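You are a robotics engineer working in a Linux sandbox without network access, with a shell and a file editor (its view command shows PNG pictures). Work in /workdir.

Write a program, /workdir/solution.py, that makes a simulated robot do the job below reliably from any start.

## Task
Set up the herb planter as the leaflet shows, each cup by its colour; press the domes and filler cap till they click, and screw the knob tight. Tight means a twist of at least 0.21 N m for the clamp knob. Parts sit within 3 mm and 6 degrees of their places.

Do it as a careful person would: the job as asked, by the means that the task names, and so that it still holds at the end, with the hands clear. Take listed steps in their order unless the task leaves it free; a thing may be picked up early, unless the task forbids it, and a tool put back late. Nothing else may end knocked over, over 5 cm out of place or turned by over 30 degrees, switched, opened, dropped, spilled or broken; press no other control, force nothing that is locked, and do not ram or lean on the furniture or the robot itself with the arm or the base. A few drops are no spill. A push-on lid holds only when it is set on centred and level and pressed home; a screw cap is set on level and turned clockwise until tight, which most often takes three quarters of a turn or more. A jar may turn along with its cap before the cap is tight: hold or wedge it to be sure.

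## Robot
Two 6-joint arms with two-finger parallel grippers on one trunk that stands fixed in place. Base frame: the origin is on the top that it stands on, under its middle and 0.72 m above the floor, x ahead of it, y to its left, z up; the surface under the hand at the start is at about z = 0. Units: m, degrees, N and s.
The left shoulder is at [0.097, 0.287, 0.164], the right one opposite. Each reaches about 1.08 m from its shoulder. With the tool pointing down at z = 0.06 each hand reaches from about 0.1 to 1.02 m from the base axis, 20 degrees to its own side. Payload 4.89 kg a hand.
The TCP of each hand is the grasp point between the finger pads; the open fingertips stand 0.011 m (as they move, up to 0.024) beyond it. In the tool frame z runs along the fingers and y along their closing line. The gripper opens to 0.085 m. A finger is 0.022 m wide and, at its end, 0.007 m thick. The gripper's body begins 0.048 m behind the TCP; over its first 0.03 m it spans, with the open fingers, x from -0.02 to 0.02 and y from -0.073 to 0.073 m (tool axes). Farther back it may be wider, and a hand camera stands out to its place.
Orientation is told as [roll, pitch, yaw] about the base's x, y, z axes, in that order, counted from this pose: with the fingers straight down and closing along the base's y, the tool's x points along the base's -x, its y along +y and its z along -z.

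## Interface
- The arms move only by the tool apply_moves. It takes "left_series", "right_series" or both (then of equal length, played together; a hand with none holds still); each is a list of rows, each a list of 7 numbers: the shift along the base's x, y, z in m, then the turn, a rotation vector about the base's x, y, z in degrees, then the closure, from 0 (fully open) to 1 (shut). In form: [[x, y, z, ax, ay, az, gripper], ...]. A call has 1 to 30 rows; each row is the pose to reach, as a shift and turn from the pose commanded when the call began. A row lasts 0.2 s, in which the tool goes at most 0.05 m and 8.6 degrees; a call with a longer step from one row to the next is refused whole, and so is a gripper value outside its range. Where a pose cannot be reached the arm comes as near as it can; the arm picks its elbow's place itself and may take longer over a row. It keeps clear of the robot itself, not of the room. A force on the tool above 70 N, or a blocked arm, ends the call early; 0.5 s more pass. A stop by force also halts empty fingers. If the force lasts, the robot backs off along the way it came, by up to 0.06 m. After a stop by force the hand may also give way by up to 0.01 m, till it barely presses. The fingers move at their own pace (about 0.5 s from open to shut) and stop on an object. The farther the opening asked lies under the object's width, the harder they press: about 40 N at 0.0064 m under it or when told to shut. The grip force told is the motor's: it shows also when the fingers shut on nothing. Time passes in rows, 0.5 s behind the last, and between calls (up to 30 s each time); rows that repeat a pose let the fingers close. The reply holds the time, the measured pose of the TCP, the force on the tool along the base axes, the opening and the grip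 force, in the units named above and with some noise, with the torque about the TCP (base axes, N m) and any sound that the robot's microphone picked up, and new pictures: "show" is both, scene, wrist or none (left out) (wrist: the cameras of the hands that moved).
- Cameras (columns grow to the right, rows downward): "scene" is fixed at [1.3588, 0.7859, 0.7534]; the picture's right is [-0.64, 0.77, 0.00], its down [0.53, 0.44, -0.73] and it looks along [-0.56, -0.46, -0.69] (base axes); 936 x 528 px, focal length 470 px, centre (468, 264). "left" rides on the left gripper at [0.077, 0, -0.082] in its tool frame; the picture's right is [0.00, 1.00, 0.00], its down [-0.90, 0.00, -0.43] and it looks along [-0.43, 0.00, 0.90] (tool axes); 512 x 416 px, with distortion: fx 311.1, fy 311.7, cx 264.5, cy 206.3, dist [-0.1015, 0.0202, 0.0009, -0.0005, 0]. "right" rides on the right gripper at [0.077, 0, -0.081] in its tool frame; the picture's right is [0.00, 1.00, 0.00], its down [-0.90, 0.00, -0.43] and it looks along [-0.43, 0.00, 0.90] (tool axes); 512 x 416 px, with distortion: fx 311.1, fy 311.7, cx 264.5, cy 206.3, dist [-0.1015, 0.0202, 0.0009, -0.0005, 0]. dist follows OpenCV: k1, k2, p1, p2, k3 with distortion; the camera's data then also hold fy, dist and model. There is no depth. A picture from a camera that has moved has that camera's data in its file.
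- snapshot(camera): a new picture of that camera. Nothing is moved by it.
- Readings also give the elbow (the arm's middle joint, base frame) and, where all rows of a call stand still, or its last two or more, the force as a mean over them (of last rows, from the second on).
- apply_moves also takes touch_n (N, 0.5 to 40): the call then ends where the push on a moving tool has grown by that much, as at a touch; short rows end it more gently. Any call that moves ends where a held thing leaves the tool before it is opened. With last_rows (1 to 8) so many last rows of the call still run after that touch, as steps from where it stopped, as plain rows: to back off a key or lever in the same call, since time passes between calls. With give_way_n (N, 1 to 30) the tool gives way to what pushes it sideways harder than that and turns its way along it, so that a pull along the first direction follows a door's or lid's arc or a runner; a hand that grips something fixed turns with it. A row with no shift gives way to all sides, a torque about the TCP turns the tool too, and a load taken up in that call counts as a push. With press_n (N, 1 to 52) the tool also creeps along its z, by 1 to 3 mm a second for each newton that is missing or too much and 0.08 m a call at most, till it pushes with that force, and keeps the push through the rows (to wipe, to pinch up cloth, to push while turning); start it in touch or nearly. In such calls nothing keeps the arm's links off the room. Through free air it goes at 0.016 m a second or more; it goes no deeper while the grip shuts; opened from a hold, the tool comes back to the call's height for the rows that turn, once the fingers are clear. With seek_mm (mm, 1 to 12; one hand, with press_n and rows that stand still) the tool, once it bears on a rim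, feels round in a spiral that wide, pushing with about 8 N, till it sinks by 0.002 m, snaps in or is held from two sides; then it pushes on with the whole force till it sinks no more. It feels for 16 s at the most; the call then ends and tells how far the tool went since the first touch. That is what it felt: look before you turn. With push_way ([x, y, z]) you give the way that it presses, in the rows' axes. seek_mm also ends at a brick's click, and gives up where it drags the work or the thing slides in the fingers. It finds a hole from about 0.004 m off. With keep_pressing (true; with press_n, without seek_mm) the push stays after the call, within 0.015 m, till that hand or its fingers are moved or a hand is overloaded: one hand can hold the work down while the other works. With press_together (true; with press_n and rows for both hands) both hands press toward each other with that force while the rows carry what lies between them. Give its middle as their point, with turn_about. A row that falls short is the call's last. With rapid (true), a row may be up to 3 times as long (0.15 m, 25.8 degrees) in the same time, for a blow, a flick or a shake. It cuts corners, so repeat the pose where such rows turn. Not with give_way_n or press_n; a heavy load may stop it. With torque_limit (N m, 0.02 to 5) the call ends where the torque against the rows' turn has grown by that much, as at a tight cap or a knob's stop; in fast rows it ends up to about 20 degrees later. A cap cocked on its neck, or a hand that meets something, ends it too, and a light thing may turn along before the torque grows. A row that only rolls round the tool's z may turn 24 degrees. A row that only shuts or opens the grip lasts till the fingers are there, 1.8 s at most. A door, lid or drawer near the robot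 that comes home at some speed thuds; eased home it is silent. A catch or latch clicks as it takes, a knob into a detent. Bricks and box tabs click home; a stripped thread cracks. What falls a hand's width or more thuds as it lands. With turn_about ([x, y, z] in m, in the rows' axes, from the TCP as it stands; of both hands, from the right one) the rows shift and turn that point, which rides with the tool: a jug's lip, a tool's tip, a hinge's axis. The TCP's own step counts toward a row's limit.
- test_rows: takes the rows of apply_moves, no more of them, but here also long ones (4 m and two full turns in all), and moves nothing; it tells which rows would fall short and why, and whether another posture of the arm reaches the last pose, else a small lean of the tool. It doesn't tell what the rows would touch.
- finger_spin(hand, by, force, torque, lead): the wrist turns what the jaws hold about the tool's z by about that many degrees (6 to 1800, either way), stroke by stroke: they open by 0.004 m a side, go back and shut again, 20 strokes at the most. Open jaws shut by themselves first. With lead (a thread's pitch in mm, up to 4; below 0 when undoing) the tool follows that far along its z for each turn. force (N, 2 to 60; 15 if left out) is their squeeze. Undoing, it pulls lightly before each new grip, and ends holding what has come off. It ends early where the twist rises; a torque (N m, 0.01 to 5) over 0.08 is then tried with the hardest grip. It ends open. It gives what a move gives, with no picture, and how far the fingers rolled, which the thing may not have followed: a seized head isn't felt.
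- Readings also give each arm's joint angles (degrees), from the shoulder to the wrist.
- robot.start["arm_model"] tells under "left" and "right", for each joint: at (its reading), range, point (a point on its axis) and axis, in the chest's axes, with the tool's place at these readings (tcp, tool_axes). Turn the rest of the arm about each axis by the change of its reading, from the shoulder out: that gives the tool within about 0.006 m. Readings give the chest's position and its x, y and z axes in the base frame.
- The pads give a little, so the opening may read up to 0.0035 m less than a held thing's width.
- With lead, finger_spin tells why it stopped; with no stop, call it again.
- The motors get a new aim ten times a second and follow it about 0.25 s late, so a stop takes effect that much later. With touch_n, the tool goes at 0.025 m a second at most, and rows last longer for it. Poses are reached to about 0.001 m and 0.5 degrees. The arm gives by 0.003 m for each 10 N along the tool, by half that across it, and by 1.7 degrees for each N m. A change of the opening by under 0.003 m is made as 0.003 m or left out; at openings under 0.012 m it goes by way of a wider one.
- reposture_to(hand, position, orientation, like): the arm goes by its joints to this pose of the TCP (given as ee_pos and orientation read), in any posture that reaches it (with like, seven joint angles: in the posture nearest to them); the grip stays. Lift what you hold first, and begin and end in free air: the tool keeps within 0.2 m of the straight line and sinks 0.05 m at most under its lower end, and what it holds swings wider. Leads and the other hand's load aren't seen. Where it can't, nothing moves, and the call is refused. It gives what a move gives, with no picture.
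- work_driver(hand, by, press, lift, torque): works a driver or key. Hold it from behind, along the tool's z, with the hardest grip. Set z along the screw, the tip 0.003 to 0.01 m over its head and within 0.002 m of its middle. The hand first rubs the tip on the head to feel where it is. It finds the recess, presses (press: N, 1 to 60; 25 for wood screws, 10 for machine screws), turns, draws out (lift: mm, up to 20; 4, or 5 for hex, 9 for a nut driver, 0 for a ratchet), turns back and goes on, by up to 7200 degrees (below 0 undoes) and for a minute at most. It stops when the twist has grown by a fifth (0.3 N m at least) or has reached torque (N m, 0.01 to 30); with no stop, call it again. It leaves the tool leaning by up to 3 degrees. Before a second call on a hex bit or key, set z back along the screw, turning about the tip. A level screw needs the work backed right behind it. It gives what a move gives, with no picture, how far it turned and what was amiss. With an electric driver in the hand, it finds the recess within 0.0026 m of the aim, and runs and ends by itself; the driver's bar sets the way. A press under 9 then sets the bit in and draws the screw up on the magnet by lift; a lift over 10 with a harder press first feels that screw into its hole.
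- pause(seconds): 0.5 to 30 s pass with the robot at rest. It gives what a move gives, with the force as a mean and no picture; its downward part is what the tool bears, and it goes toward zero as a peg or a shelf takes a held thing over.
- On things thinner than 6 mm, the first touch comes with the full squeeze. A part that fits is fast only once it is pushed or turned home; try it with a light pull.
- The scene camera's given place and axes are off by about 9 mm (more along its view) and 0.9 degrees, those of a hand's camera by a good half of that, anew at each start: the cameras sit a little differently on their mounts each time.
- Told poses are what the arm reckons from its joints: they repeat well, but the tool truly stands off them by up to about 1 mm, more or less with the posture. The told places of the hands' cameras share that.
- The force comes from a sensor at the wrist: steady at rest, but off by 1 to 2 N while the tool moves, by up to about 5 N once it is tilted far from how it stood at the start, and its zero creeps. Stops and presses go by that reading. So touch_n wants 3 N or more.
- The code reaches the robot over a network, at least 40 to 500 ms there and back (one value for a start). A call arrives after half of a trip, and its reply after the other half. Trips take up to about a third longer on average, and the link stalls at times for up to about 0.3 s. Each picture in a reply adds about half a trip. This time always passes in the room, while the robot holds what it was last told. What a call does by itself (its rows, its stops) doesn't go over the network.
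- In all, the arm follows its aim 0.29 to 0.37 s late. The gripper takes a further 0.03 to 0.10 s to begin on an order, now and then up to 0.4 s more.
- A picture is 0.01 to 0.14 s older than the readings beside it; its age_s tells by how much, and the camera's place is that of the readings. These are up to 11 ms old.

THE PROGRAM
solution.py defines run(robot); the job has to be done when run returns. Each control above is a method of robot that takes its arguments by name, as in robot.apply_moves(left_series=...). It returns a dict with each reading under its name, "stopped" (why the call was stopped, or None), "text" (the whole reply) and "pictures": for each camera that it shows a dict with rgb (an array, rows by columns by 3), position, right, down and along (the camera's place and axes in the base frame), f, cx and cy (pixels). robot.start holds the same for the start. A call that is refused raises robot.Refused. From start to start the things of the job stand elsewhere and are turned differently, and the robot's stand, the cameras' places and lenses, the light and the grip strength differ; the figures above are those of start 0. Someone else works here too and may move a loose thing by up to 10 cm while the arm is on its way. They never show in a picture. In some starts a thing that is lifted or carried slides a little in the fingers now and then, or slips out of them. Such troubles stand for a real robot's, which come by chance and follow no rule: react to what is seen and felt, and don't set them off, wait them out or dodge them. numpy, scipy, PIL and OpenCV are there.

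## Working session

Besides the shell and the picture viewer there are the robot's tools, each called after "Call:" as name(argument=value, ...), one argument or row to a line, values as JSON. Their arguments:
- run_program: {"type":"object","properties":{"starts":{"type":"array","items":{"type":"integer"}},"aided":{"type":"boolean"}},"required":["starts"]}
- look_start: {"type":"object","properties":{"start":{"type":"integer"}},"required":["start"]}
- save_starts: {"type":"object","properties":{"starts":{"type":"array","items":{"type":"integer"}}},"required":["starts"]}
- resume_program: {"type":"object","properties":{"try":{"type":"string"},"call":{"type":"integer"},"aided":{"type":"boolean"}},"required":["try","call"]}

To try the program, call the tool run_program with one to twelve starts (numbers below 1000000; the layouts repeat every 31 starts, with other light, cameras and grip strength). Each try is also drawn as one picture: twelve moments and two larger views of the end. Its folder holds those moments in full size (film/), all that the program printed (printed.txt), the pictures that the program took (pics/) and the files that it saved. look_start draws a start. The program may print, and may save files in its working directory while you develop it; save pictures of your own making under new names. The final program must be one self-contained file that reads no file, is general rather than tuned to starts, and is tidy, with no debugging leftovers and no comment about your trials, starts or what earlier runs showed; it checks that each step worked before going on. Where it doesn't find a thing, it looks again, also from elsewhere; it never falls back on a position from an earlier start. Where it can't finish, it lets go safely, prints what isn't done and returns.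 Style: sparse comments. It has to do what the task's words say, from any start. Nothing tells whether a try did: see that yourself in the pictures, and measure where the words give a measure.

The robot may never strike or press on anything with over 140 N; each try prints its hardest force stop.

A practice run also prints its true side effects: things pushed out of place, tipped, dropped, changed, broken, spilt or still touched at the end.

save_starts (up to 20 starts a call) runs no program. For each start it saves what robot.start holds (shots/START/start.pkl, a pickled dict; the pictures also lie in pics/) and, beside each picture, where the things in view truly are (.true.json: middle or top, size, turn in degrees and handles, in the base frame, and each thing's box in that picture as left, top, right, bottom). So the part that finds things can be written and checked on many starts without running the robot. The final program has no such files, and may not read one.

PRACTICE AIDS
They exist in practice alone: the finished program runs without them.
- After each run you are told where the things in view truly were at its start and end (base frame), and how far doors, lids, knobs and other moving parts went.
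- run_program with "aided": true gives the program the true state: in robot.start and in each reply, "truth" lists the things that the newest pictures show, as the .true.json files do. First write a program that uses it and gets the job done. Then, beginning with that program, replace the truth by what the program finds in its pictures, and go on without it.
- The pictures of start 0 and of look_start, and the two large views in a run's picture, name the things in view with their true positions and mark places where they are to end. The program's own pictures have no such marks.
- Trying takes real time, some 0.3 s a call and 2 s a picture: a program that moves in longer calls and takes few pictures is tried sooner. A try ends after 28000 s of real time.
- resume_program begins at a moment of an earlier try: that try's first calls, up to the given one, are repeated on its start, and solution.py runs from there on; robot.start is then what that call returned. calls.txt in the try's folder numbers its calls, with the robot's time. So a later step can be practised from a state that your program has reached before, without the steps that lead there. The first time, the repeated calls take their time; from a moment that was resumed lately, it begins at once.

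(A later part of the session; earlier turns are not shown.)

```bash
cd /workdir && cat src/h_plan.py
```

```text
# ---------------------------------------------------------------- planning

HOVER, LIFT, FAR = 0.08, 0.045, 0.05
PILLARS = Shape([lathe((70, 0), (70, 900), x=0, y=0)], step=900)


class Seat:
    """Where a part belongs, in the frame of the thing that takes it (lengths in mm).

    depth: how far it goes in; pitch: the most that the tool may lean on it; drop: how early it may be let go;
    clicks: it has to be pressed home; peek: from where over the rim it is aimed; feel: the push to seek it with."""

    def __init__(self, part, host, place, depth, pitch=0, drop=0, clicks=False, peek=(0, 0, 25), feel=0):
        self.part, self.host, self.place, self.pitch, self.clicks, self.feel = part, host, place, pitch, clicks, feel
        self.depth, self.drop, self.peek = depth * MM, drop * MM, np.array(peek) * MM


class Grip:
    """A tool pose on a thing, its width there and the opening to come with; direct: it can go to its seat so held."""

    def __init__(self, tool, point, width, opening, seat, direct, cost):
        self.tool, self.point, self.width, self.opening = tool, point, width, opening
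        self.seat, self.direct, self.cost, self.hover = seat, direct, cost, tool @ Pose(-HOVER * Z)


def can_rest(kind, rest, p, R, width):
    """Whether tool poses, given in a thing's frame, can set it on the table in a resting attitude."""
    balls, ups = gripper_balls(width + 0.012), rest[2] @ kind.spins
    up = ups[np.argmin(R[:, :, 2] @ ups.T, 1)]
    rise = np.einsum("ni,nij->nj", up, R)
    lowest = np.sum(p * up, 1) + (rise @ balls[:, :3].T - balls[:, 3]).min(1) - (up @ kind.shape.corners.T).min(1)
    return (degrees_of(-rise[:, 2]) < 62) & (lowest > -0.001)


@functools.cache
def holds(kind):
    """Ways to hold a thing, in its frame: places, axes, grip points, widths, regrips to right it, and costs."""
    rows = []
    for point, width, bite, line in kind.grips:
        lines = circle(1000, 0, n=48) if line is None else np.array([line, -line])
        pitches = np.arange(-180, 180, 7.5)
        y = np.repeat(lines, len(pitches), 0)
        z = turn(y * np.tile(pitches, len(lines))[:, None]) @ (X if y[0, 2] else -Z)
        x, ones = np.cross(y, z), np.ones(len(y))
        R = np.stack([x, y, z], -1)
        blind = x[:, :2] @ point[:2] > 1  # The camera would be on the far side from the seat.
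        for slide, depth, cost in ((0, bite, 0), (0, 3.5, 5), (5, 4, 8), (-5, 4, 8), (7, 2.5, 25), (-7, 2.5, 25)):
            p = (point + slide * x + depth * z) * MM - fingertip(width * MM) * z
            regrips = [np.where(can_rest(kind, rest, p, R, width * MM), kind.regrips(rest), 4) for rest in kind.rests]
            rows.append((p, R, np.outer(ones, point) * MM, ones * width * MM, np.min(regrips, 0),
                         cost + 30 * blind + 40 * (point != kind.grips[0][0])))
    return [np.concatenate(column) for column in zip(*rows)]


def stack(poses):
    return np.array([pose.p for pose in poses]), np.array([pose.R for pose in poses])


def degrees_of(cosine):
    return np.degrees(np.arccos(np.clip(cosine, -1, 1)))


class Planner:
    def __init__(self, world, arm):
        self.world, self.arm = world, arm
        self.blocked, self.leaflet_margin = [], 0
        self.own_base = Shape([lathe((85, 0), (85, 240), x=arm.base[0] / MM, y=arm.base[1] / MM)], step=900)

    def gaps(self, centres, radii, skip=(), extra=()):
        """For each row of balls, the least gap to the table and the things, up to FAR."""
        radii = np.broadcast_to(radii, centres.shape[:-1])
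        gap = np.minimum(centres[..., 2] - radii, FAR)
        bodies = [(t.kind.body, t.pose) for t in self.world.things if t not in skip]
        for body, pose in bodies + [(shape, Pose()) for shape in extra]:
            local = pose.local(centres)
            outside = np.maximum(np.abs(local - body.middle) - np.ptp(body.corners, axis=0) / 2, 0)
            bound = np.sqrt(np.sum(outside ** 2, -1))
            bound = np.where(bound > 0, bound, -1) - radii
            near = bound < gap
            if near.any():
                gap[near] = np.minimum(gap[near], np.maximum(bound[near], body.distance(local[near]) - radii[near]))
        return gap.min(-1)

    def room(self, p, R, width, skip=(), held=None):
        """The gap that arm, gripper and load keep in each of these tool poses; -1 where it is out of reach."""
        p, R = np.reshape(p, (-1, 3)), np.reshape(R, (-1, 3, 3))
        joints = self.arm.inverse(p, R)
        room, good = np.full(len(p), -1.0), np.flatnonzero(~np.isnan(joints[:, 0]))
        balls, leaflets = gripper_balls(width), self.world.all("leaflet")
        others = [thing for thing in self.world.things if thing not in leaflets]
        if held:
            thing, hold = held
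            skip = [*skip, thing]
            balls = np.vstack([balls, np.c_[hold(thing.shape.outline), np.zeros(len(thing.shape.outline))]])
        for rows in np.array_split(good, len(good) // 250 + 1) if len(good) else ():
            centres = np.einsum("nij,mj->nmi", R[rows], balls[:, :3]) + p[rows, None]
            _, _, links, radii = self.arm.forward(joints[rows])
            room[rows] = np.min([self.gaps(centres, balls[:, 3], skip, (PILLARS, self.own_base)),
                                 self.gaps(links, radii + 0.004, leaflets + ([held[0]] if held else [])),
                                 self.gaps(links, radii + self.leaflet_margin, others)], 0)
        for blocked in self.blocked:
            room[good] = np.minimum(room[good], (np.abs(joints[good] - blocked)[:, :5].max(1) - 2) / 300)
        return room

    def room_along(self, p, R, ways, width, skip=()):
        """The least gap over shifted copies of tool poses."""
        return np.min([self.room(p + way, R, width, skip) for way in ways], 0)

    def aloft(self, bearing, radius, spin=0, lean=0):
        """A tool pose high over the table."""
        place = self.arm.base * [1, 1, 0] + about_z(bearing) @ [radius, 0, 0.34 if radius < 0.7 else 0.31]
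        return Pose(place, about_z(bearing + spin) @ turn([0, -lean, 0]) @ DOWN)

    def goal(self, seat):
        """The pose of a part on its seat, also while what takes it isn't in place yet."""
        host = self.world.one(seat.host)
        if seat.host == "tank" or host and host.home:
            return host.pose @ seat.place
        return self.goal(next(other for other in SEATS if other.part == seat.host)) @ seat.place

    def placing(self, thing, hold, width, seat, near, margin=0.001):
        """The best tool pose that puts a held thing on its seat, if there is one."""
        goal = self.goal(seat)
        p, R = stack([goal @ Pose(R=spin) @ hold.inv for spin in thing.kind.spins])
        ways = [Z * (seat.drop + rise) for rise in (0.003, seat.depth, seat.depth + HOVER)]
        room = self.room_along(p, R, ways, width + 0.01, [thing])
        twist = self.arm.inverse(p, R)[:, 5]
        cost = np.abs(twist - near[5]) / 20 + np.abs(twist) / 40 - np.minimum(room, 0.012) / MM
        best = np.argmin(np.where(room > margin, cost, np.inf))
        return Pose(p[best], R[best]) if room[best] > margin else None

    def can_do(self, thing, seat):
        """Whether the thing can be picked up, and its seat be reached with the plainest hold."""
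        point, width, bite, line = thing.kind.grips[0]
        hold = Pose(np.array(point) * MM + (fingertip(width * MM) - bite * MM) * Z, about_z(90) @ DOWN).inv
        near = np.zeros(6)
        return self.placing(thing, hold, width * MM, seat, near) is not None and self.grip(thing, seat, near) is not None

    def grip(self, thing, seat, near):
        """The best way to pick a thing up for its seat, from a hand that stands at the joint angles `near`."""
        pose = thing.kind.plain(thing.pose)
        p, R, points, widths, regrips, cost = holds(thing.kind)
        pitch = degrees_of(-R[:, 2, 2])
        p, R = pose(p), pose.R @ R
        tilt, roll = degrees_of(-R[:, 2, 2]), np.abs(90 - degrees_of(R[:, 2, 1]))
        joints = self.arm.inverse(p, R)
        stages = (pitch > seat.pitch + 1) * regrips
        cost = (cost + 100 * stages + 0.3 * tilt + np.maximum(tilt - 45, 0) + 0.8 * roll + 0.5 * pitch
                + np.abs(joints[:, 5] - near[5]) / 15 + np.maximum(np.abs(joints[:, 5]) - 150, 0) / 3
                + np.maximum(30 - joints[:, 2], 0))
        cost += 15 * sum((np.abs(R[:, :, 1] @ missed[:, 1]) > 0.9) & (R[:, :, 2] @ missed[:, 2] > 0.95)
                         for missed in thing.missed) ** 3
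        order = np.flatnonzero((tilt < 76) & ~np.isnan(cost))
        order = order[np.argsort(cost[order])]
        best = (np.inf, None)
        for batch in np.array_split(order, len(order) // 80 + 1):
            if not len(batch) or cost[batch[0]] > best[0]:
                break
            options = []
            for width, spare in [(width, spare) for width in np.unique(widths[batch]) for spare in (0.016, 0.008)]:
                rows, room = self.approachable(thing, p, R, batch[widths[batch] == width], width, width + spare)
                costs = cost[rows] + 8 * (spare < 0.01) + 2 * np.maximum(0.008 - room, 0) / MM
                options += zip(costs, rows, [width + spare] * len(rows))
            for total, k, opening in sorted(options):
                if total >= best[0]:
                    break
                tool = Pose(p[k], R[k])
                direct = not stages[k] and self.placing(thing, tool.inv @ pose, widths[k], seat, joints[k]) is not None
                total += 100 * (not stages[k] and not direct)
                if total < best[0]:
                    best = total, Grip(tool, pose(points[k]), widths[k], opening, seat, direct, total)
        return best[1]

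    def approachable(self, thing, p, R, rows, width, opening):
        """Those rows of tool poses that the open hand can come to and the shut hand can lift from."""
        room = np.full(len(rows), FAR)
        for back, rise, size in ((0, 0, width), (0, 0, opening), (0.025, 0, opening), (0.05, 0, opening),
                                 (HOVER, 0, opening), (0, LIFT, width)):
            room = np.minimum(room, self.room(p[rows] - back * R[rows, :, 2] + rise * Z, R[rows], size, [thing]))
            rows, room = rows[room > 0.001], room[room > 0.001]
        balls = gripper_balls(opening)
        centres = thing.pose.local(np.einsum("nij,mj->nmi", R[rows], balls[:, :3]) + p[rows, None])
        keep = (thing.shape.distance(centres) - balls[:, 3]).min(1, initial=1) > 0.001
        return rows[keep], room[keep]

    @contextlib.contextmanager
    def foreseeing(self, seat):
        """Lets the post and the lamp stand where they will by the time of a seat's step."""
        world, things = self.world, self.world.things
        world.things = things + [Thing(KINDS[s.part], self.goal(s)) for s in SEATS[-3:SEATS.index(seat)]
                                 if not any(thing.home for thing in world.all(s.part))]
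        yield
        world.things = things

    def handy(self, seat):
        """Whether a part will be easy to take when its step has come."""
        thing = self.world.one(seat.part)
        if not (thing and thing.score):
            return False
        with self.foreseeing(seat):
            grip = self.grip(thing, seat, np.zeros(6))
        return bool(grip and grip.direct and (seat.part == "lamp" or spread(thing.middle, self.arm.base) < 0.82))

    def resting_places(self, thing, hold, width, here, near, rest):
        """Tool poses that set a held thing down on free ground in a resting attitude."""
        world, kind = self.world, thing.kind
        xy = grid(world.centre, 0.5, 0.025).reshape(-1, 2)
        reach, size = spread(xy, self.arm.base[:2]), 0.03 + kind.shape.size / 2
        xy = xy[(world.inset(xy) > size + 0.02) & (reach > 0.42) & (reach < 0.8)]
        ground = world.ground(xy, 0.02, [thing])
        rim = world.ground(xy[:, None] + circle(size / MM, 0, n=8)[:, :2], 0.02, [thing])
        balls = with_height(xy, ground)[:, None] + np.outer([size + 0.001, size + 0.06], Z)
        gaps = self.gaps(balls, np.array([size, size + 0.03]), [thing])
        cost = spread(xy, here.p[:2]) + 2 * np.abs(spread(xy, self.arm.base[:2]) - 0.68)
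        cost += 20 * ground
        cost[(gaps < 0) | (rim != ground[:, None]).any(1)] = np.inf
        turns = np.array([about_z(yaw) @ rest @ spin for spin in kind.spins
                          for yaw in (range(0, 360, 30) if kind.period or abs(rest[2, 2]) < 0.9 else [0])])
        tools = turns @ hold.R.T
        tilt = degrees_of(-tools[:, 2, 2])
        turns, tilt = turns[tilt < tilt.min() + 8], tilt[tilt < tilt.min() + 8]
        while np.isfinite(cost.min()) and tilt.min() < 70:
            k = cost.argmin()
            cost[spread(xy, xy[k]) < 0.04] = np.inf
            p, R = stack([kind.lying(turned, *xy[k], ground[k]) @ hold.inv for turned in turns])
            room = self.room_along(p, R, [0.003 * Z, HOVER * Z, -HOVER * R[:, :, 2]], width + 0.012, [thing])
            outward = turns[:, :2, 2] @ unit(xy[k] - self.arm.base[:2])
            swing = np.abs(self.arm.inverse(p, R)[:, 5] - near[5])
            poor = np.where(room > 0, tilt + 20 * outward + swing / 15 - np.minimum(room, 0.01) / MM, np.inf)
            if np.isfinite(poor.min()):
                yield Pose(p[poor.argmin()], R[poor.argmin()])

    def resting_place(self, thing, hold, width, here, near, seat):
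        """Of the nearest resting places, one where the thing can be taken best for its seat."""
        kind, kept, options = thing.kind, thing.pose, []
        rests = sorted(kind.rests, key=lambda rest: kind.regrips(rest)
                       - 3 * can_rest(kind, rest, *stack([hold.inv.shifted(MM * rest[2])]), width)[0])
        places = (tool for rest in rests for tool in self.resting_places(thing, hold, width, here, near, rest))
        for tool in itertools.islice(places, 20):
            thing.pose = tool @ hold
            with self.foreseeing(seat):
                grip = self.grip(thing, seat, self.arm.inverse(tool.p, tool.R)[0])
            options.append((grip.cost + 3 * len(options) if grip else np.inf, len(options), tool))
            if min(options)[0] < 3 * len(options) + (20 if thing.pose.tilt < 30 else 10 + 70 * kind.regrips(rests[0])):
                break
        thing.pose = kept
        note("resting", [round(float(o[0])) if o[0] < 1e9 else None for o in options])  # dev
        return min(options)[2] if options else None

    def viewpoint(self, point, distance, width, near, eyes=(), held=None):
        """A tool pose near the joint angles `near` from which the camera sees a point from a new side."""
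        bearing = heading(point - self.arm.base)
        R = np.array([about_z(bearing) @ turn([0, -lean, 0]) @ about_z(spin) @ DOWN
                      for lean in (0, 15, 30, 45, -15) for spin in range(0, 360, 20)])
        eye = point - distance * R @ CAMERA.axis
        p = eye - R @ CAMERA.p
        room = self.room(p, R, width, held=held)
        cost = np.abs(self.arm.inverse(p, R) - near).max(1) + degrees_of((eye - point)[:, 2] / distance)
        cost += 2 * np.maximum(0.04 - room, 0) / MM
        cost += 300 * (self.gaps(np.linspace(point + 0.16 * (eye - point), eye, 25, axis=1), 0.0) < 0.004)
        for other in eyes:
            cost += 8 * np.maximum(25 - degrees_of((eye - point) @ unit(other - point) / distance), 0)
        best = np.argmin(np.where(room > 0.012, cost, np.inf))
        return Pose(p[best], R[best]) if room[best] > 0.012 else None

    def leaflet_grip(self, leaflet, goal):
        """The most central pinch of the leaflet's top edge, in its frame, that can carry it to a goal."""
        down, start = -unit(LEAFLET_TOP), leaflet.pose
        across, grips, costs = np.cross(down, X), [], []
        for shift, lean, spin in itertools.product(range(-160, 161, 40), range(-60, 61, 15), (0, 180)):
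            R = turn(lean * across) @ np.c_[X, across, down] @ about_z(spin)
            grips.append(Pose(LEAFLET_TOP + shift * MM * X + 0.012 * (down - R[:, 2]), R))
            costs.append(abs(shift) + abs(lean))
        room, twists = FAR, []
        for pose in (goal, start):
            leaflet.pose = pose
            p, R = stack([pose @ grip for grip in grips])
            room = np.minimum(room, self.room_along(p, R, [0 * Z, -LIFT * R[:, :, 2]], 0.035))
            twists.append(self.arm.inverse(p, R)[:, 5])
        costs += 20 * np.maximum(0.006 - room, 0) / MM
        costs[(room < -0.002) | (np.ptp(twists, axis=0) > 90)] = np.inf
        return grips[costs.argmin()] if np.isfinite(costs.min()) else None

    def leaflet_fits(self, leaflet, pose):
        """Whether the leaflet would stand on the table there, touching nothing."""
        points = pose(LEAFLET.points)
        others = [t for t in self.world.things if t is not leaflet]
        gaps = [t.shape.distance(t.pose.local(points)).min() for t in others]
        gaps += [LEAFLET.distance(pose.local(t.pose(t.shape.outline))).min() for t in others]
        gaps += [shape.distance(points).min() - 0.02 for shape in (PILLARS, self.own_base)]
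        return min(gaps) > 0.002 and self.world.inset(pose([0, 0.09, 0])) > 0

    def leaflet_goals(self, leaflet, jobs):
        """Places for the leaflet that free some of these parts: first those that free the most, then the nearest."""
        start, barred, goals = leaflet.pose, [job for job in jobs if not self.can_do(*job)], []
        with self.world.without(leaflet):
            barred = [job for job in barred if self.can_do(*job)]
        for way in [far * unit(d) for far in (0.02, 0.05, 0.08, 0.11, 0.14, 0.18) for d in (Y, Y + X, Y - X, X)]:
            leaflet.pose, goal = start @ Pose(way), start @ Pose(way + 0.02 * unit(way))
            if self.leaflet_fits(leaflet, goal):
                goals.append((-sum(self.can_do(*job) for job in barred), len(goals), goal))
        leaflet.pose = start
        note("leaflet_goals", [t.name for t, _ in barred], [(g[0], start.local(g[2].p) / MM) for g in sorted(goals)[:3]])  # dev
        return [goal for freed, _, goal in sorted(goals) if freed]

    def obstacle(self, thing, seat):
        """The leaflet or the loose part that keeps a thing from being brought home, if one does."""
        if self.can_do(thing, seat):
            return None
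        ends = [thing.middle, self.goal(seat).p]
        near = [t for t in self.world.loose() if t is not thing and spread(ends, t.middle).min() < 0.2]
        for suspect in near + self.world.all("leaflet"):
            with self.world.without(suspect):
                if self.can_do(thing, seat):
                    return suspect
        return None

    def path(self, start, goal, width, held, joints):
        """Poses from start to goal: the joints' own way, each pose raised as far as the things need."""
        ends = self.arm.inverse(*stack([start, goal]))
        if np.isnan(ends[0, 0]):
            ends[0] = joints
        if np.isnan(ends).any():
            return None
        p, R, _, _ = self.arm.forward(np.linspace(*ends, 60))
        turns = Rotation.from_matrix(R[1:] @ R[:-1].swapaxes(1, 2)).magnitude()
        way = np.r_[0, np.cumsum(np.maximum(spread(p[1:], p[:-1]) / 0.025, turns / 0.13) + 1e-6)]
        shares = np.interp(np.linspace(0, way[-1], int(way[-1]) + 2), way, np.linspace(0, 1, 60))
        p, R, _, _ = self.arm.forward(ends[0] + np.outer(shares, ends[1] - ends[0]))
        levels = np.unique(np.r_[np.arange(0.06, 0.47, 0.02), start.p[2], goal.p[2]])
        places = with_height(np.repeat(p[:, None, :2], len(levels), 1), levels)
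        room = self.room(places, np.repeat(R, len(levels), 0), width, held=held).reshape(len(p), -1)
        wanted = np.clip(held[0].shape.corners[:, 2].max() / 4 + 0.02, 0.03, FAR) if held else FAR
        toll = 1 + (10 * levels if held else 0) + (np.maximum(wanted - room, 0) / 0.005) ** 2
        first, last = np.searchsorted(levels, [start.p[2], goal.p[2]])
        toll[room < 0.002] *= 3
        toll[room < np.clip(min(room[0, first], room[-1, last]) - 0.001, -0.008, 0.002)] = np.inf
        for column, level in ((0, first), (-1, last)):
            if room[column, level] > -1:
                tight = np.isinf(toll[column]) & (room[column] > -1) & (np.abs(levels - levels[level] - 0.02) < 0.021)
                toll[column, tight] = 600
        sideways = 100 * np.maximum(0.0125 - room, 0) / MM  # A step between two tight poses may cut a corner.
        cells = cheapest(toll, sideways, levels, (0, first), (len(p) - 1, last))
        return cells and [Pose(places[cell], R[cell[0]]) for cell in cells[1:-1]] + [goal]


def cheapest(toll, sideways, levels, start, goal):
    """The cheapest way through a table of columns and levels."""
    queue, came = [(0.0, start, None)], {}
    while queue:
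        total, cell, before = heapq.heappop(queue)
        if cell in came:
            continue
        came[cell] = before
        if cell == goal:
            cells = [cell]
            while came[cells[-1]]:
                cells.append(came[cells[-1]])
            return cells[::-1]
        for across, up in ((1, 0), (1, 1), (1, -1), (0, 1), (0, -1)):
            column, level = cell[0] + across, cell[1] + up
            if column < len(toll) and 0 <= level < len(levels) and np.isfinite(toll[column, level]):
                length = np.hypot(across, (levels[level] - levels[cell[1]]) / 0.02)
                cost = length * toll[column, level] + across * (sideways[cell] + sideways[column, level])
                heapq.heappush(queue, (total + cost, (column, level), cell))
    return None
```

```bash
cd /workdir && sed -n 1,380p src/i_job.py
```

```text
# ---------------------------------------------------------------- the job

STEPS = [[Seat("pump", "tank", at(*PUMP_SEAT), 11, drop=3, peek=(0, 0, 80), feel=5)],
         [Seat("deck", "tank", at(0, 0, DECK_SEAT), 10, peek=(0, 0, 116), feel=8)],
         [Seat(colour, "deck", at(*hole, DECK_THICK - 40.3), 40.3, 16, 4) for colour, hole in CUP_HOLES.items()],
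         [Seat("pellet", colour, at(0, 0, 6.5), 50, 46, 12) for colour in CUP_HOLES],
         [Seat("dome", colour, at(0, 0, 49.5), 20, 8, clicks=True) for colour in CUP_HOLES],
         [Seat("stick", "deck", at(*STICK_HOLE, DECK_THICK - 49.7), 49.7, 53, 8),
          Seat("cap", "deck", at(*FILLER_HOLE, DECK_THICK - 9.4), 9.4, 8, 1.5, clicks=True)],
         [Seat("post", "tank", at(*SOCKET), 40, drop=25, peek=(34, -34, 55), feel=4)],
         [Seat("lamp", "post", at(0, 0, 170), 30, drop=5, peek=(0, -45, 20))],
         [Seat("knob", "post", at(0, 0, 188), 12, drop=7.4, peek=(0, 0, 48))]]
SEATS = sum(STEPS, [])
# Bearing and radius from the shoulder, the hand's spin and its outward lean.
SURVEY = [(10, 0.58, 0, 0), (28, 0.67, 10, 6), (12, 0.76, 55, 0), (20, 0.82, 165, -30), (8, 0.86, 155, -25),
          (4, 0.70, 160, 15), (-14, 0.76, 105, 0), (-18, 0.58, 150, 20), (-45, 0.62, 120, 0), (-72, 0.45, 60, -10),
          (-52, 0.38, -20, -15), (-26, 0.50, 0, -15), (-12, 0.58, -70, -10), (-2, 0.78, -10, 0)]
PECKS = np.vstack([0 * X, circle(1.3, 0, n=5)[[0, 2, 4, 1, 3]], circle(2.5, 0, n=7)[[0, 3, 6, 2, 5, 1, 4]]])
LADEN_POST = at(*SOCKET) @ Pose(0.02 * Z, turn(0.72 * X)) @ Pose(-0.02 * Z)
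TOUCH, THREAD, TIGHT, TIGHT_ENOUGH = 5, 1.5, 0.265, 0.235


class Mishap(Exception):
    """A step went wrong in a way that another try may mend."""


class NoWay(Mishap):
    """The arm finds no free way to do a step."""


class Slip(Mishap):
    """The held thing has left the fingers."""


class Astray(Mishap):
    """The planter may not be where it was."""


class Job:
    def __init__(self, robot):
        self.robot, self.hand = robot, Hand(robot, "left")
        self.world = World(self.hand.arm.base)
        self.planner = Planner(self.world, self.hand.arm)
        self.mount = self.grey = self.leaflet_place = None
        self.held = self.grip = self.part = self.tries = None
        self.detours = itertools.cycle(np.array([(6, -0.03, -25, 0), (-6, -0.02, 15, 0), (0, 0, 0, 0)]))

    # ------------------------------------------------------------ moving

    @property
    def span(self):
        return self.grip.width if self.held else self.hand.aperture

    def move(self, poses, touch=None, **options):
        """Plays poses; tells whether a touch ended them, and raises if anything else did."""
        stopped = self.hand.follow(poses, **options, **({"touch_n": touch} if touch else {}))
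        if stopped: note("stopped", stopped[:110] if "as much as was asked" not in stopped else "touch")  # dev
        self.check_grip(stopped)
        if stopped and "blocked" in stopped:
            self.planner.blocked.append(self.hand.joints)
        if stopped and not (touch and "as much as was asked" in stopped):
            raise Astray("the hand was stopped")
        return bool(stopped)

    def check_grip(self, stopped=None):
        if self.held and ("left the tool" in (stopped or "") or not self.hand.holds(self.grip.width)):
            (thing, hold), self.held = self.held, None
            thing.pose, thing.score = self.hand.pose @ hold, 0
            raise Slip(f"the {thing.name} slipped out")

    def line(self, goal, step=0.02, rest=0, touch=None):
        return self.move(between(self.hand.pose, goal, step) + [goal] * rest, touch)

    def settle(self, goal, points=(0, 0, 0), within=0.4 * MM):
        """Corrects the pose till points that ride with the tool are where they should be."""
        for _ in range(4):
            self.line(goal, rest=1)
            here = self.hand.pose
            if spread(here(points), goal(points)).max() < within and np.linalg.norm(turn_of(here.R @ goal.R.T)) < 0.5:
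                break

    def travel(self, goal):
        start = self.hand.pose

        def path(a, b):
            return self.planner.path(a, b, self.span, self.held, self.hand.joints)

        poses = path(start, goal)
        for bearing, radius in ((0, 0.7), (-15, 0.65), (-35, 0.55), (10, 0.7)):
            if poses is None:
                spin = wrap(start.toward(goal, 0.5).yaw - 180 - bearing).clip(-150, 150)
                via = self.planner.aloft(bearing, radius, spin)
                legs = path(start, via), path(via, goal)
                poses = legs[0] + legs[1] if all(legs) else None
                note("via", bearing, poses is not None)  # dev
        if poses is None:
            raise NoWay()
        self.move(poses + [goal])

    # ------------------------------------------------------------ looking

    def picture(self):
        view = View(self.robot.snapshot(camera="left")["pictures"]["left"], self.mount, self.grey)
        view.cover(fingers(self.hand.width).silhouette(view, self.hand.pose), 4)
        if self.held:
            self.check_hold(view)
            view.cover(self.held[0].shape.silhouette(view, self.held[0].pose), 3)
        return view

    def look(self):
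        view = self.picture()
        self.world.hide_leaflet(view)
        return view

    def go_to_see(self, point, distance, views=(), near=None, eyes=()):
        eyes = [view.pose.p for view in views] + list(eyes)
        near = self.hand.joints if near is None else near
        for share in (1, 1.2, 0.85, 1.45):
            pose = self.planner.viewpoint(point, share * distance, self.span, near, eyes, self.held)
            if pose:
                return self.travel(pose)
        raise NoWay()

    def look_round(self, point, distance, count):
        views = []
        for _ in range(count):
            self.go_to_see(point, distance, views)
            views.append(self.look())
        return views

    def survey(self):
        """Clears the right arm away, looks over the whole table, calibrates the camera and finds everything."""
        hand, right, world = self.hand, Hand(self.robot, "right"), self.world
        self.line(Pose([*hand.pose.p[:2], 0.36], hand.pose.R), 0.04)
        raised = right.pose.shifted(0.05 * Z)
        right.follow(between(right.pose, raised) + between(raised, Pose(right.arm.base + [0.29, 0.02, 0.24], DOWN)))
        shots = []
        for goal in (self.planner.aloft(*place) for place in SURVEY):
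            ends = hand.joints, hand.arm.inverse(goal.p, goal.R)[0]
            p, R, _, _ = hand.arm.forward(np.linspace(*ends, int(len(between(hand.pose, goal)) * 1.15) + 2))
            self.move([Pose(*pose) for pose in zip(p[1:], R[1:])] + [goal])
            shots.append((self.robot.snapshot(camera="left")["pictures"]["left"], hand.pose))

        def seen():
            views = [View(picture, self.mount, self.grey) for picture, _ in shots]
            for view, (_, pose) in zip(views, shots):
                view.cover(fingers(FULL_OPENING).silhouette(view, pose), 4 if self.mount else 30)
            return views

        self.mount = calibrate(seen())
        self.grey = table_grey(seen())
        views = seen()
        world.map_table(views)
        world.complete(views, ["tank", "tray"])
        correction = Pose(world.height_error(views) * CAMERA.R[2])
        self.mount = self.mount @ correction
        for view in views:
            view.pose = view.pose @ correction
        world.things = [world.refine(thing.kind, thing.pose, views, [thing]) for thing in world.things]
        world.complete(views, KINDS)
        if not world.all("leaflet"):
            self.look_for("leaflet")
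        for leaflet in world.all("leaflet"):
            if leaflet.score < 0.45:
                self.see_leaflet(leaflet)
        note("mount", self.mount.p / MM, [(t.name, round(float(t.score), 2)) for t in world.things if t.score < 0.5], len(world.things))  # dev

    def look_for(self, name, around=None):
        """Searches for a missing thing: first about a place, then over the whole table."""
        world, kind, views = self.world, KINDS[name], []
        if around is not None:
            point = with_height(around[:2], world.ground(around[:2]))
            views = self.look_round(point, 0.4, 3)
            found = world.search(kind, views, point, 0.3)
            note("look_for", name, [(t.middle, t.score) for t in found])  # dev
            if found and found[0].score > 0.42:
                world.things += found
                return
        for goal in (self.planner.aloft(*place) for place in SURVEY + next(self.detours)):
            if self.planner.room(goal.p, goal.R, self.hand.aperture) > 0.01:
                self.travel(goal)
                views.append(self.look())
        self.check_large(views, with_height(world.centre, 0), 1)
        for thing in world.loose():
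            if not world.track(thing, views) or thing.score < 0.5 and thing.name == name:
                world.things.remove(thing)
        world.complete(views, KINDS)

    def check_large(self, views, point, radius):
        """Follows the planter and the post, should they have been moved."""
        for thing in [self.world.anchor()] + [t for t in self.world.all("post") if not t.home]:
            if thing and thing.shape.distance(thing.pose.local(point)) < radius and self.world.well_seen(thing, views):
                self.world.track(thing, views)

    def check_planter(self, view):
        if self.part.failures < 2 and self.world.planter_astray(view):
            raise Astray("the planter isn't where it was")

    def find_planter(self):
        world = self.world
        views = self.look_round(world.anchor().middle, 0.42, 2)
        if not any(world.track(part, views) and world.fix_planter(views) for part in (world.anchor(), world.one("tank"))):
            raise Mishap("the planter isn't to be seen")

    def check_around(self, point):
        """Finds anew whatever lies about a place."""
        views = self.look_round(point, 0.36, 3)
        self.check_large(views, point, 0.25)
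        for thing in self.world.loose():
            if spread(thing.middle, point) < 0.18 and self.world.well_seen(thing, views):
                self.world.track(thing, views)

    # ------------------------------------------------------------ picking up

    def choose(self, seat):
        """The loose part of this kind that lies at the seat or else nearest to the arm."""
        def candidates():
            return [thing for thing in self.world.loose() if thing.name == seat.part]

        for lost in [thing for thing in candidates() if thing.score == 0]:
            self.world.things.remove(lost)
            self.look_for(lost.name, lost.middle)
        if not (candidates() and self.world.one("tank")):
            self.look_for(seat.part)
        if not (candidates() and self.world.one("tank")):
            raise Mishap(f"the {seat.part} or the tank isn't to be seen")
        goal = self.planner.goal(seat)
        return min(candidates(), key=lambda thing: (spread(thing.middle, goal.p) > 0.04,
                                                    spread(thing.middle, self.world.base) + thing.failures))

    def sight(self, thing, views):
        """Takes another picture of a thing and fits it anew; returns the pictures that still hold."""
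        before, views = thing.middle, views[-2:] + [self.look()]
        if not self.world.track(thing, views):
            thing.score = 0
            raise Mishap(f"the {thing.name} is gone")
        note("sight", thing.name, (thing.middle - before) / MM, f"tilt {thing.pose.tilt:.0f} score {thing.score:.2f}")  # dev
        return views if np.linalg.norm(thing.middle - before) < 0.012 else views[-1:]

    def approach(self, thing, seat):
        """Brings the hand over a thing, which is seen from two sides on the way; returns how to grip it."""
        hand, planner = self.hand, self.planner
        grip = planner.grip(thing, seat, hand.joints)
        hand.aim_at(FULL_OPENING)
        if grip and thing.perched:
            self.travel(grip.hover)
            thing.perched = grip.direct = False
            return grip
        hint = (hand.arm.inverse(grip.hover.p, grip.hover.R)[0], [grip.hover(CAMERA.p)]) if grip else ()
        self.go_to_see(thing.middle, 0.3, (), *hint)
        views = self.sight(thing, [])
        self.check_large(views, thing.middle, 0.2)
        for _ in range(4):
            self.check_planter(views[-1])
            if not planner.can_do(thing, seat):
                raise NoWay()
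            grip = planner.grip(thing, seat, hand.joints)
            if len(views) > 1 and len(between(hand.pose, grip.hover, 0.0075)) < 5:
                return grip
            hand.aim_at(max(grip.opening, 0.06))
            self.travel(grip.hover)
            views = self.sight(thing, views)
        raise Mishap(f"the {thing.name} can't be made out")

    def pick(self, thing, seat):
        hand, grip = self.hand, self.approach(thing, seat)
        hand.aim_at(grip.opening)
        self.settle(grip.hover, within=0.8 * MM)
        if self.line(grip.tool, 0.01, touch=TOUCH) and np.linalg.norm(hand.pose.p - grip.tool.p) > 0.004:
            self.line(grip.hover, 0.012)
            thing.missed.append(grip.tool.R)
            self.check_around(thing.middle)
            raise Astray(f"something is in the way of the {thing.name}")
        if np.linalg.norm(hand.pose.p - grip.tool.p) > 0.0012:
            self.line(grip.tool, rest=1, touch=TOUCH)
        hand.open_to(grip.width - 0.004 if thing.shape.clear else 0)
        note("grip", thing.name, f"tilt {angle_between(grip.tool.axis, -Z):.0f} direct {grip.direct} w {hand.width / MM:.1f}/{grip.width / MM:.1f}", (hand.pose.p - grip.tool.p) / MM, hand.read("force"), hand.read("gripper_force"))  # dev
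        if not (hand.holds(grip.width) and -0.006 < hand.width - grip.width < 0.002):
            thing.missed.append(grip.tool.R)
            if not hand.holds(0.004) and thing.score < 0.6:
                self.world.mirages.append(Thing(thing.kind, thing.pose))
                thing.score = 0
            raise Mishap(f"the {thing.name} isn't gripped well")
        slid = hand.pose.local(grip.tool.p) * [1, 0, 1]
        self.grip, self.held = grip, (thing, Pose(slid) @ grip.tool.inv @ thing.kind.plain(thing.pose))
        thing.missed.clear()
        high = thing.name == "post" and self.planner.room(hand.pose.p + 2 * LIFT * Z, hand.pose.R, grip.width, [thing]) > 0
        if self.lift((1 + high) * LIFT * Z):
            raise Mishap(f"the {thing.name} is stuck")

    def lift(self, way):
        """Lifts the held thing; where it turns out to be fast in the planter, it is let go. Tells whether it was."""
        start, thing, tank = self.hand.pose, self.held[0], self.world.one("tank")
        near = tank.shape.distance(tank.pose.local(with_height(start.p[:2], 0.03))) < 0.02
        stuck = self.line(start.shifted(way), 0.012, touch=4 if near else None)
        if stuck:
            self.line(start)
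            self.release()
        return stuck

    def check_hold(self, view):
        (thing, hold), tool = self.held, self.hand.pose
        found = in_fingers(view, thing.kind, tool, tool @ hold, tool(self.grip.tool.local(self.grip.point)))
        thing.pose, thing.score, self.held = found.pose, found.score, (thing, tool.inv @ found.pose)

    # ------------------------------------------------------------ putting down

    def release(self):
        if self.held:
            (thing, hold), self.held = self.held, None
            thing.pose = self.hand.pose @ hold
        self.hand.open_to(self.grip.width + 0.009)
        here = self.hand.pose
        ways = [0.06 * unit(Z - share * here.axis) for share in (9, 1, 0)]
        rooms = [self.planner.room(here.p + way, here.R, self.hand.aperture)[0] for way in ways]
        self.line(here.shifted(ways[int(np.argmax(np.minimum(rooms, 0.002)))]), 0.012)

    def set_aside(self):
        """Sets the held thing down where it can be taken better."""
        (thing, hold), grip = self.held, self.grip
        tool = self.planner.resting_place(thing, hold, grip.width, self.hand.pose, self.hand.joints, grip.seat)
        tool = tool or grip.tool
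        self.travel(tool.shifted(0.04 * Z))
        self.check_planter(self.picture())
        if angle_between(self.held[1].axis, hold.axis) > 12:
            raise Mishap(f"the {thing.name} has swung in the fingers")
        goal, here = tool @ hold, self.hand.pose
        R = align(thing.pose.axis, goal.axis) @ here.R
        tool = Pose(goal.p - R @ self.held[1].p, R)
        self.line(tool.shifted(0.03 * Z))
        self.line(tool.shifted(-tool.p[2] * Z), 0.003, touch=TOUCH - 1)
        note("aside", thing.name, goal.p / MM, f"tilt {goal.tilt:.0f} tool {angle_between(tool.axis, -Z):.0f}", (self.hand.pose.p - tool.p) / MM)  # dev
        self.release()

    def aimed(self, seat):
        """The tool pose nearest to the present one that has the held part on its seat."""
        (thing, hold), goal = self.held, self.planner.goal(seat)
        now = self.hand.pose @ hold
        if thing.kind.period:
            R = max((goal.R @ spin for spin in thing.kind.spins), key=lambda R: np.trace(R.T @ now.R))
        else:
            R = align(now.axis, goal.axis) @ now.R
        return Pose(goal.p, R) @ hold.inv

    def height_left(self, seat):
        return (self.hand.pose @ self.held[1]).p[2] - self.planner.goal(seat).p[2]

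    def aim(self, seat):
        """Fits the held part and what takes it in one picture; tells whether that is where it was."""
        thing, hold = self.held
        found = self.world.fix_host(seat, [self.picture()])
        if angle_between(self.held[1].axis, hold.axis) > 8 or np.linalg.norm(self.held[1].p - hold.p) > 0.008:
            self.grip.direct = angle_between(self.held[1].axis, -Z) < seat.pitch + 10
            raise (Mishap if found else Astray)(f"the {thing.name} has slid in the fingers")
        if thing.score < 0.3 and not thing.shape.clear and thing.failures < 3:
            self.grip.direct = False
            raise (Mishap if found else Astray)(f"the {thing.name} can't be made out in the fingers")
        return found

    def insert(self, seat):
        thing, hold = self.held
        tool = self.planner.placing(thing, hold, self.grip.width, seat, self.hand.joints, -0.002)
        if tool is None:
            return self.set_aside()
        self.travel(tool.shifted(seat.depth * Z + self.planner.goal(seat).R @ seat.peek))
        if not self.aim(seat):
            raise Astray("the planter isn't where it was")
        self.hand.sounds.clear()
        with contextlib.suppress(Slip):
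            self.line(self.aimed(seat).shifted((seat.depth + 0.022) * Z))
            self.line(self.aimed(seat).shifted((seat.depth + 0.007) * Z), 0.005, rest=1, touch=TOUCH)
            if thing.name != "post":
                self.aim(seat)
            self.lower(seat)
            if thing.name == "knob":
                self.screw()
                thing.home = True
        self.release()
```

```bash
cd /workdir && sed -n 381,660p src/i_job.py
```

```text
        if thing.name != "knob":
            self.confirm(thing, seat)

    def lower(self, seat):
        """Lowers the held part into its seat; where it meets the rim, it is lifted and tried a little to the side."""
        hand, tool, height = self.hand, self.aimed(seat), seat.depth + 0.003
        corners = self.held[0].shape.corners
        for offset in PECKS:
            self.settle(tool.shifted(offset + height * Z), self.held[1](corners[corners[:, 2] < 0.002]))
            top = hand.pose
            depths = np.r_[np.arange(1, 25) * MM, np.arange(0.027, 0.08, 0.003)]
            self.move([top.shifted(-depth * Z) for depth in depths[depths < height + 0.003]], touch=3.5)
            left = self.height_left(seat)
            note("down", seat.part, f"left {left / MM:.1f}", ((hand.pose @ self.held[1]).p - self.planner.goal(seat).p)[:2] / MM, hand.read("force"), hand.read("moment") * 100, hand.read("gripper_force"))  # dev
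            if seat.feel and left > seat.depth - 0.003 and not offset.any():
                self.check_grip(hand.follow([hand.pose] * 2, press_n=seat.feel, seek_mm=4))
                left = self.height_left(seat)
                note("seek", f"left {left / MM:.1f}", ((hand.pose @ self.held[1]).p - self.planner.goal(seat).p)[:2] / MM, hand.read("force"), hand.read("moment") * 100, hand.said)  # dev
            if left < seat.drop + 0.003 or hand.clicked or self.held[0].shape.clear:
                return
            height = left + 0.004
            self.line(hand.pose.shifted(0.004 * Z))
        raise Mishap(f"the {seat.part} doesn't go in")

    def press_home(self, thing, seat):
        """Presses on top of a part with the shut fingers till it clicks; one that sits too high isn't forced."""
        hand, top = self.hand, thing.shape.corners[:, 2].max()
        tool = self.planner.placing(thing, Pose((top + fingertip(0)) * Z, DOWN).inv, 0, seat, hand.joints, -0.002)
        if tool is None:
            raise NoWay()
        hand.open_to(0)
        self.travel(tool.shifted(0.035 * Z))
        self.settle(tool.shifted(0.028 * Z), within=0.8 * MM)
        met = self.line(hand.pose.shifted(-0.033 * Z), 0.002, touch=4)
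        high = hand.pose.p[2] - tool.p[2]
        note("top", f"left {(hand.pose.p - tool.p) / MM}", hand.read("force"))  # dev
        for force in (30, 42, 52):
            if met and high < 0.0045 and not hand.clicked:
                self.move([hand.pose] * 8, press_n=force)
                note("press", force, f"left {(hand.pose.p - tool.p) / MM}", hand.said, hand.read("force"))  # dev
        self.line(hand.pose.shifted(0.04 * Z), 0.01)
        hand.aim_at(FULL_OPENING)
        if not hand.clicked:
            thing.pose, thing.perched, thing.score = thing.pose.shifted(max(high, 0) * Z), met, float(met)
            raise Mishap(f"the {thing.name} doesn't click")

    def twist(self, zero, **options):
        """Turns the knob clockwise in small steps till it is tight; returns the largest twist that was felt."""
        hand, twists = self.hand, [0]
        while max(twists) < TIGHT and len(twists) < 25 and sum(twists) < 10 * TIGHT:
            hand.follow([hand.pose.turned(-0.7 * Z, hand.pose(self.held[1].p))] * 3, **options)
            twists.append(hand.read("moment")[2] - zero)
        note("twist", options, np.array(twists) * 100, hand.read("force"), hand.said)  # dev
        return max(twists)

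    def screw(self):
        """Spins the knob down its thread and twists it tight; one that jams early is taken off again."""
        hand, turned, twist = self.hand, 0, 0
        for _ in range(9):
            reply = hand.call("finger_spin", hand="left", by=540, force=20, torque=0.145, lead=THREAD)
            turned, zero = turned + reply["fingers rolled"], hand.read("moment")[2]
            hand.open_to(0)
            note("spin", turned, f"left {self.height_left(SEATS[-1]) / MM:.1f} q {hand.joints[5]:.0f} w {hand.width / MM:.1f}", hand.read("moment") * 100, hand.read("force"), reply["stopped"])  # dev
            self.check_grip()
            twist = self.twist(zero) if reply["stopped"] else 0
            if TIGHT / 2 < twist < TIGHT:  # Pressing down keeps the planter from turning along.
                twist = max(twist, self.twist(zero, press_n=25))
            if twist > TIGHT_ENOUGH or turned > 3500:
                break
        if twist < TIGHT_ENOUGH or turned < 1500:
            self.unscrew()
            raise Mishap("the knob doesn't run on its thread")

    def unscrew(self):
        for _ in range(2):
            reply = self.hand.call("finger_spin", hand="left", by=-1500, force=20, torque=2 * TIGHT, lead=-THREAD)
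            note("undo", self.hand.said, self.hand.width, self.hand.read("gripper_force"), f"left {self.height_left(SEATS[-1]) / MM:.1f}")  # dev
            if reply["stopped"]:
                break
        self.hand.open_to(0)

    def shows_seated(self, thing, seat, views):
        """Whether the pictures show a part on its seat; it is then taken to be there."""
        goal, before = self.planner.goal(seat), thing.pose
        thing.pose = Pose(goal.p, max((goal.R @ spin for spin in thing.kind.spins),
                                      key=lambda R: np.trace(R.T @ before.R)))
        pose, score = self.world.refit(thing, views, [1.5, 1.5, 1.5, 2, 2, 2 * bool(thing.kind.period)])
        distance, angle = apart(thing.kind, pose, thing.pose)
        note("confirm", thing.name, (pose(thing.shape.middle) - thing.middle) / MM, f"tilt {pose.tilt:.1f} yaw {wrap(pose.yaw - thing.pose.yaw):.1f} {score:.2f}")  # dev
        thing.pose, needed = before, 0.3 if thing.name in ("pellet", "lamp") or len(views) > 1 else 0.45
        return score > needed and distance < (0.008 if "post" in (seat.part, seat.host) else 0.003) and angle < 6

    def see_seated(self, thing, seat):
        views = [self.picture()]
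        if not self.shows_seated(thing, seat, views):
            self.hand.aim_at(FULL_OPENING)
            views = self.look_round(thing.middle, 0.26, 2)
            self.world.fix_host(seat, views)
            if not self.shows_seated(thing, seat, views):
                thing.score *= self.world.track(thing, views)
                raise Mishap(f"the {thing.name} isn't on its seat")

    def confirm(self, thing, seat):
        """Checks that a part has stayed on its seat, and presses it home if it has to click."""
        if not (thing.shape.clear or seat.clicks and self.hand.clicked):
            self.see_seated(thing, seat)
        thing.pose = self.planner.goal(seat)
        if seat.clicks and not self.hand.clicked:
            self.press_home(thing, seat)
        thing.home = True
        if thing.name == "deck":
            thing.kind = SEATED_DECK
        if thing.name == "lamp":  # Its weight tips the post to the end of its play.
            self.world.one("post").pose = self.world.one("tank").pose @ LADEN_POST
            thing.pose = self.planner.goal(seat)

    # ------------------------------------------------------------ the leaflet

    def shift_leaflet(self, leaflet, goal):
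        """Pinches the leaflet's top edge and carries it, just off the table, to a pose."""
        hand = self.hand
        self.see_leaflet(leaflet)
        grip = self.planner.leaflet_grip(leaflet, goal)
        if grip is None:
            raise Mishap("the leaflet is out of reach")
        hand.aim_at(0.035)
        self.travel(leaflet.pose @ grip @ Pose(-LIFT * Z))
        if self.line(leaflet.pose @ grip, 0.01, touch=3):
            raise Mishap("the leaflet isn't where it was seen")
        hand.open_to(0)
        note("leaflet grip", hand.width, hand.read("force"), hand.read("moment"))  # dev
        if hand.width > 0.001:
            motion = goal @ leaflet.pose.inv
            start = hand.pose
            end, up = motion @ start, 0.006 * Z
            self.move(between(start, start.shifted(up)) + between(start.shifted(up), end.shifted(up), 0.008))
            note("leaflet carried", hand.width, hand.read("force"), hand.read("moment"))  # dev
            self.line(end, rest=1)
            leaflet.pose = goal
        hand.open_to(0.035)
        self.line(hand.pose @ Pose(-LIFT * Z), 0.012)
        self.see_leaflet(leaflet)

    def see_leaflet(self, leaflet):
        views = []
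        self.hand.aim_at(FULL_OPENING)
        for _ in range(2):
            self.go_to_see(leaflet.pose([0, 0.03, 0.14]), 0.38, views)
            views.append(self.picture())
        before = leaflet.pose  # dev
        found = self.world.track(leaflet, views)
        note("leaflet", found, (leaflet.pose.p - before.p) / MM, leaflet.pose.yaw - before.yaw, leaflet.score)  # dev

    def move_leaflet(self, leaflet, goals):
        """Brings the leaflet to the first goal in reach; where it stands too near the shoulder, that may brush it."""
        planner, self.leaflet_place = self.planner, self.leaflet_place or leaflet.pose
        for margin, goal in itertools.product((0, -0.008, -0.016), goals):
            planner.leaflet_margin = margin
            if planner.leaflet_grip(leaflet, goal):
                note("move_leaflet", margin, leaflet.pose.local(goal.p) / MM)  # dev
                self.shift_leaflet(leaflet, goal)
                planner.leaflet_margin = 0
                return
        planner.leaflet_margin = -0.008

    def restore_leaflet(self):
        leaflet, place = self.world.one("leaflet"), self.leaflet_place
        for limit in (0.03, 0.039, 0.042) if place else ():
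            distance, angle = apart(leaflet.kind, leaflet.pose, place)
            note("restore", f"{distance / MM:.0f} {angle:.1f}")  # dev
            if distance < limit and angle < 12:
                return
            ways = [0 * X] + [far * unit(d) for far in (0.012, 0.024) for d in (Y, Y + X, X, Y - X)]
            goals = [place @ Pose(way) for way in ways]
            self.move_leaflet(leaflet, [goal for goal in goals if self.planner.leaflet_fits(leaflet, goal)])

    # ------------------------------------------------------------ the steps

    def make_way(self, seat):
        """Moves the leaflet or a loose part away, where that bars the part that is to come next."""
        seats = {other.part: other for other in SEATS[::-1] + [seat]}
        obstacle = self.planner.obstacle(self.part, seat)
        note("make_way", obstacle and obstacle.name)  # dev
        if obstacle and obstacle.name == "leaflet":
            jobs = [(thing, seats[thing.name]) for thing in self.world.loose()]
            self.move_leaflet(obstacle, self.planner.leaflet_goals(obstacle, jobs))
        elif obstacle:
            self.pick(obstacle, seats[obstacle.name])
            self.set_aside()

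    def back_off(self):
        """Lifts the hand out of whatever it has met."""
        if not self.held and self.hand.read("gripper_force") > 1:
            self.hand.open_to(min(self.hand.width + 0.016, FULL_OPENING))
        if self.held and self.hand.read("force")[2] > 2:  # Easing the push would otherwise be felt as a pull.
            self.line(self.hand.pose.shifted(0.4 * MM * self.hand.read("force")[2] * Z), rest=1)
        here = self.hand.pose
        ways = [0.05 * Z, -0.05 * here.axis] if self.held else [-0.05 * here.axis, 0.05 * Z]
        for way in ways:
            if not np.isnan(self.hand.arm.inverse(here.p + way, here.R)).any():
                return self.lift(way) if self.held else self.line(here.shifted(way), 0.012)

    def attempt(self, action, *arguments):
        """Runs an action; returns the mishap that ended it, if one did."""
        try:
            action(*arguments)
        except Exception as mishap:  # Also a refused call or a fit that breaks down: the next try starts afresh.
            note("MISHAP", action.__name__, type(mishap).__name__, mishap, "" if isinstance(mishap, Mishap) else traceback.format_exc())  # dev
            return mishap
        return None

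    def advance(self, seat, early):
        """Takes a part one move on: to its seat or, if it is too early or the hold is poor, to a better place."""
        if not self.held:
            self.part, self.tries = self.choose(seat), 0
            self.pick(self.part, seat)
        self.tries += 1
        if self.held[0] is self.part and self.grip.direct and self.tries <= 3 and not early:
            self.insert(seat)
        else:
            self.set_aside()

    def do(self, seat, early=False):
        """Brings one part home or, early, within easy reach; tells whether that worked."""
        self.part = None
        for _ in range(4 if early else 9):
            if early and not self.held and self.planner.handy(seat):
                return True
            mishap = self.attempt(self.advance, seat, early)
            if self.part and self.part.home:
                return True
            if mishap:
                if self.part:
                    self.part.failures += 1
                self.attempt(self.back_off)
                if isinstance(mishap, Astray):
                    self.attempt(self.find_planter)
                if isinstance(mishap, NoWay) and self.part and not self.held:
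                    self.attempt(self.make_way, seat)
        self.let_go()
        return False

    def let_go(self):
        for _ in range(3):
            if self.held:
                self.attempt(self.set_aside)
        if self.held:
            self.attempt(self.line, self.hand.pose.shifted(-self.hand.pose.p[2] * Z), 0.005, 0, TOUCH)
            self.attempt(self.release)

    def finish(self):
        """Puts the leaflet back and lifts the hand clear."""
        for _ in range(3):
            if not self.attempt(self.restore_leaflet):
                break
            self.attempt(self.back_off)
        self.attempt(self.travel, self.planner.aloft(-15, 0.5))


def run(robot):
    job, left = Job(robot), list(SEATS)
    if job.attempt(job.survey) and job.attempt(job.survey):
        return print("Nothing is done: the table can't be made out.")
    for step in STEPS:
        if step[0].part == "post":
            for seat in SEATS[:-3:-1]:
                job.do(seat, early=True)
        for seat in 2 * step:
            if seat in left and job.do(seat):
                left.remove(seat)
        if set(step) & set(left):
            break
    job.finish()
    print("Not done: " + ", ".join(seat.part for seat in left) if left else "Done.")
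```

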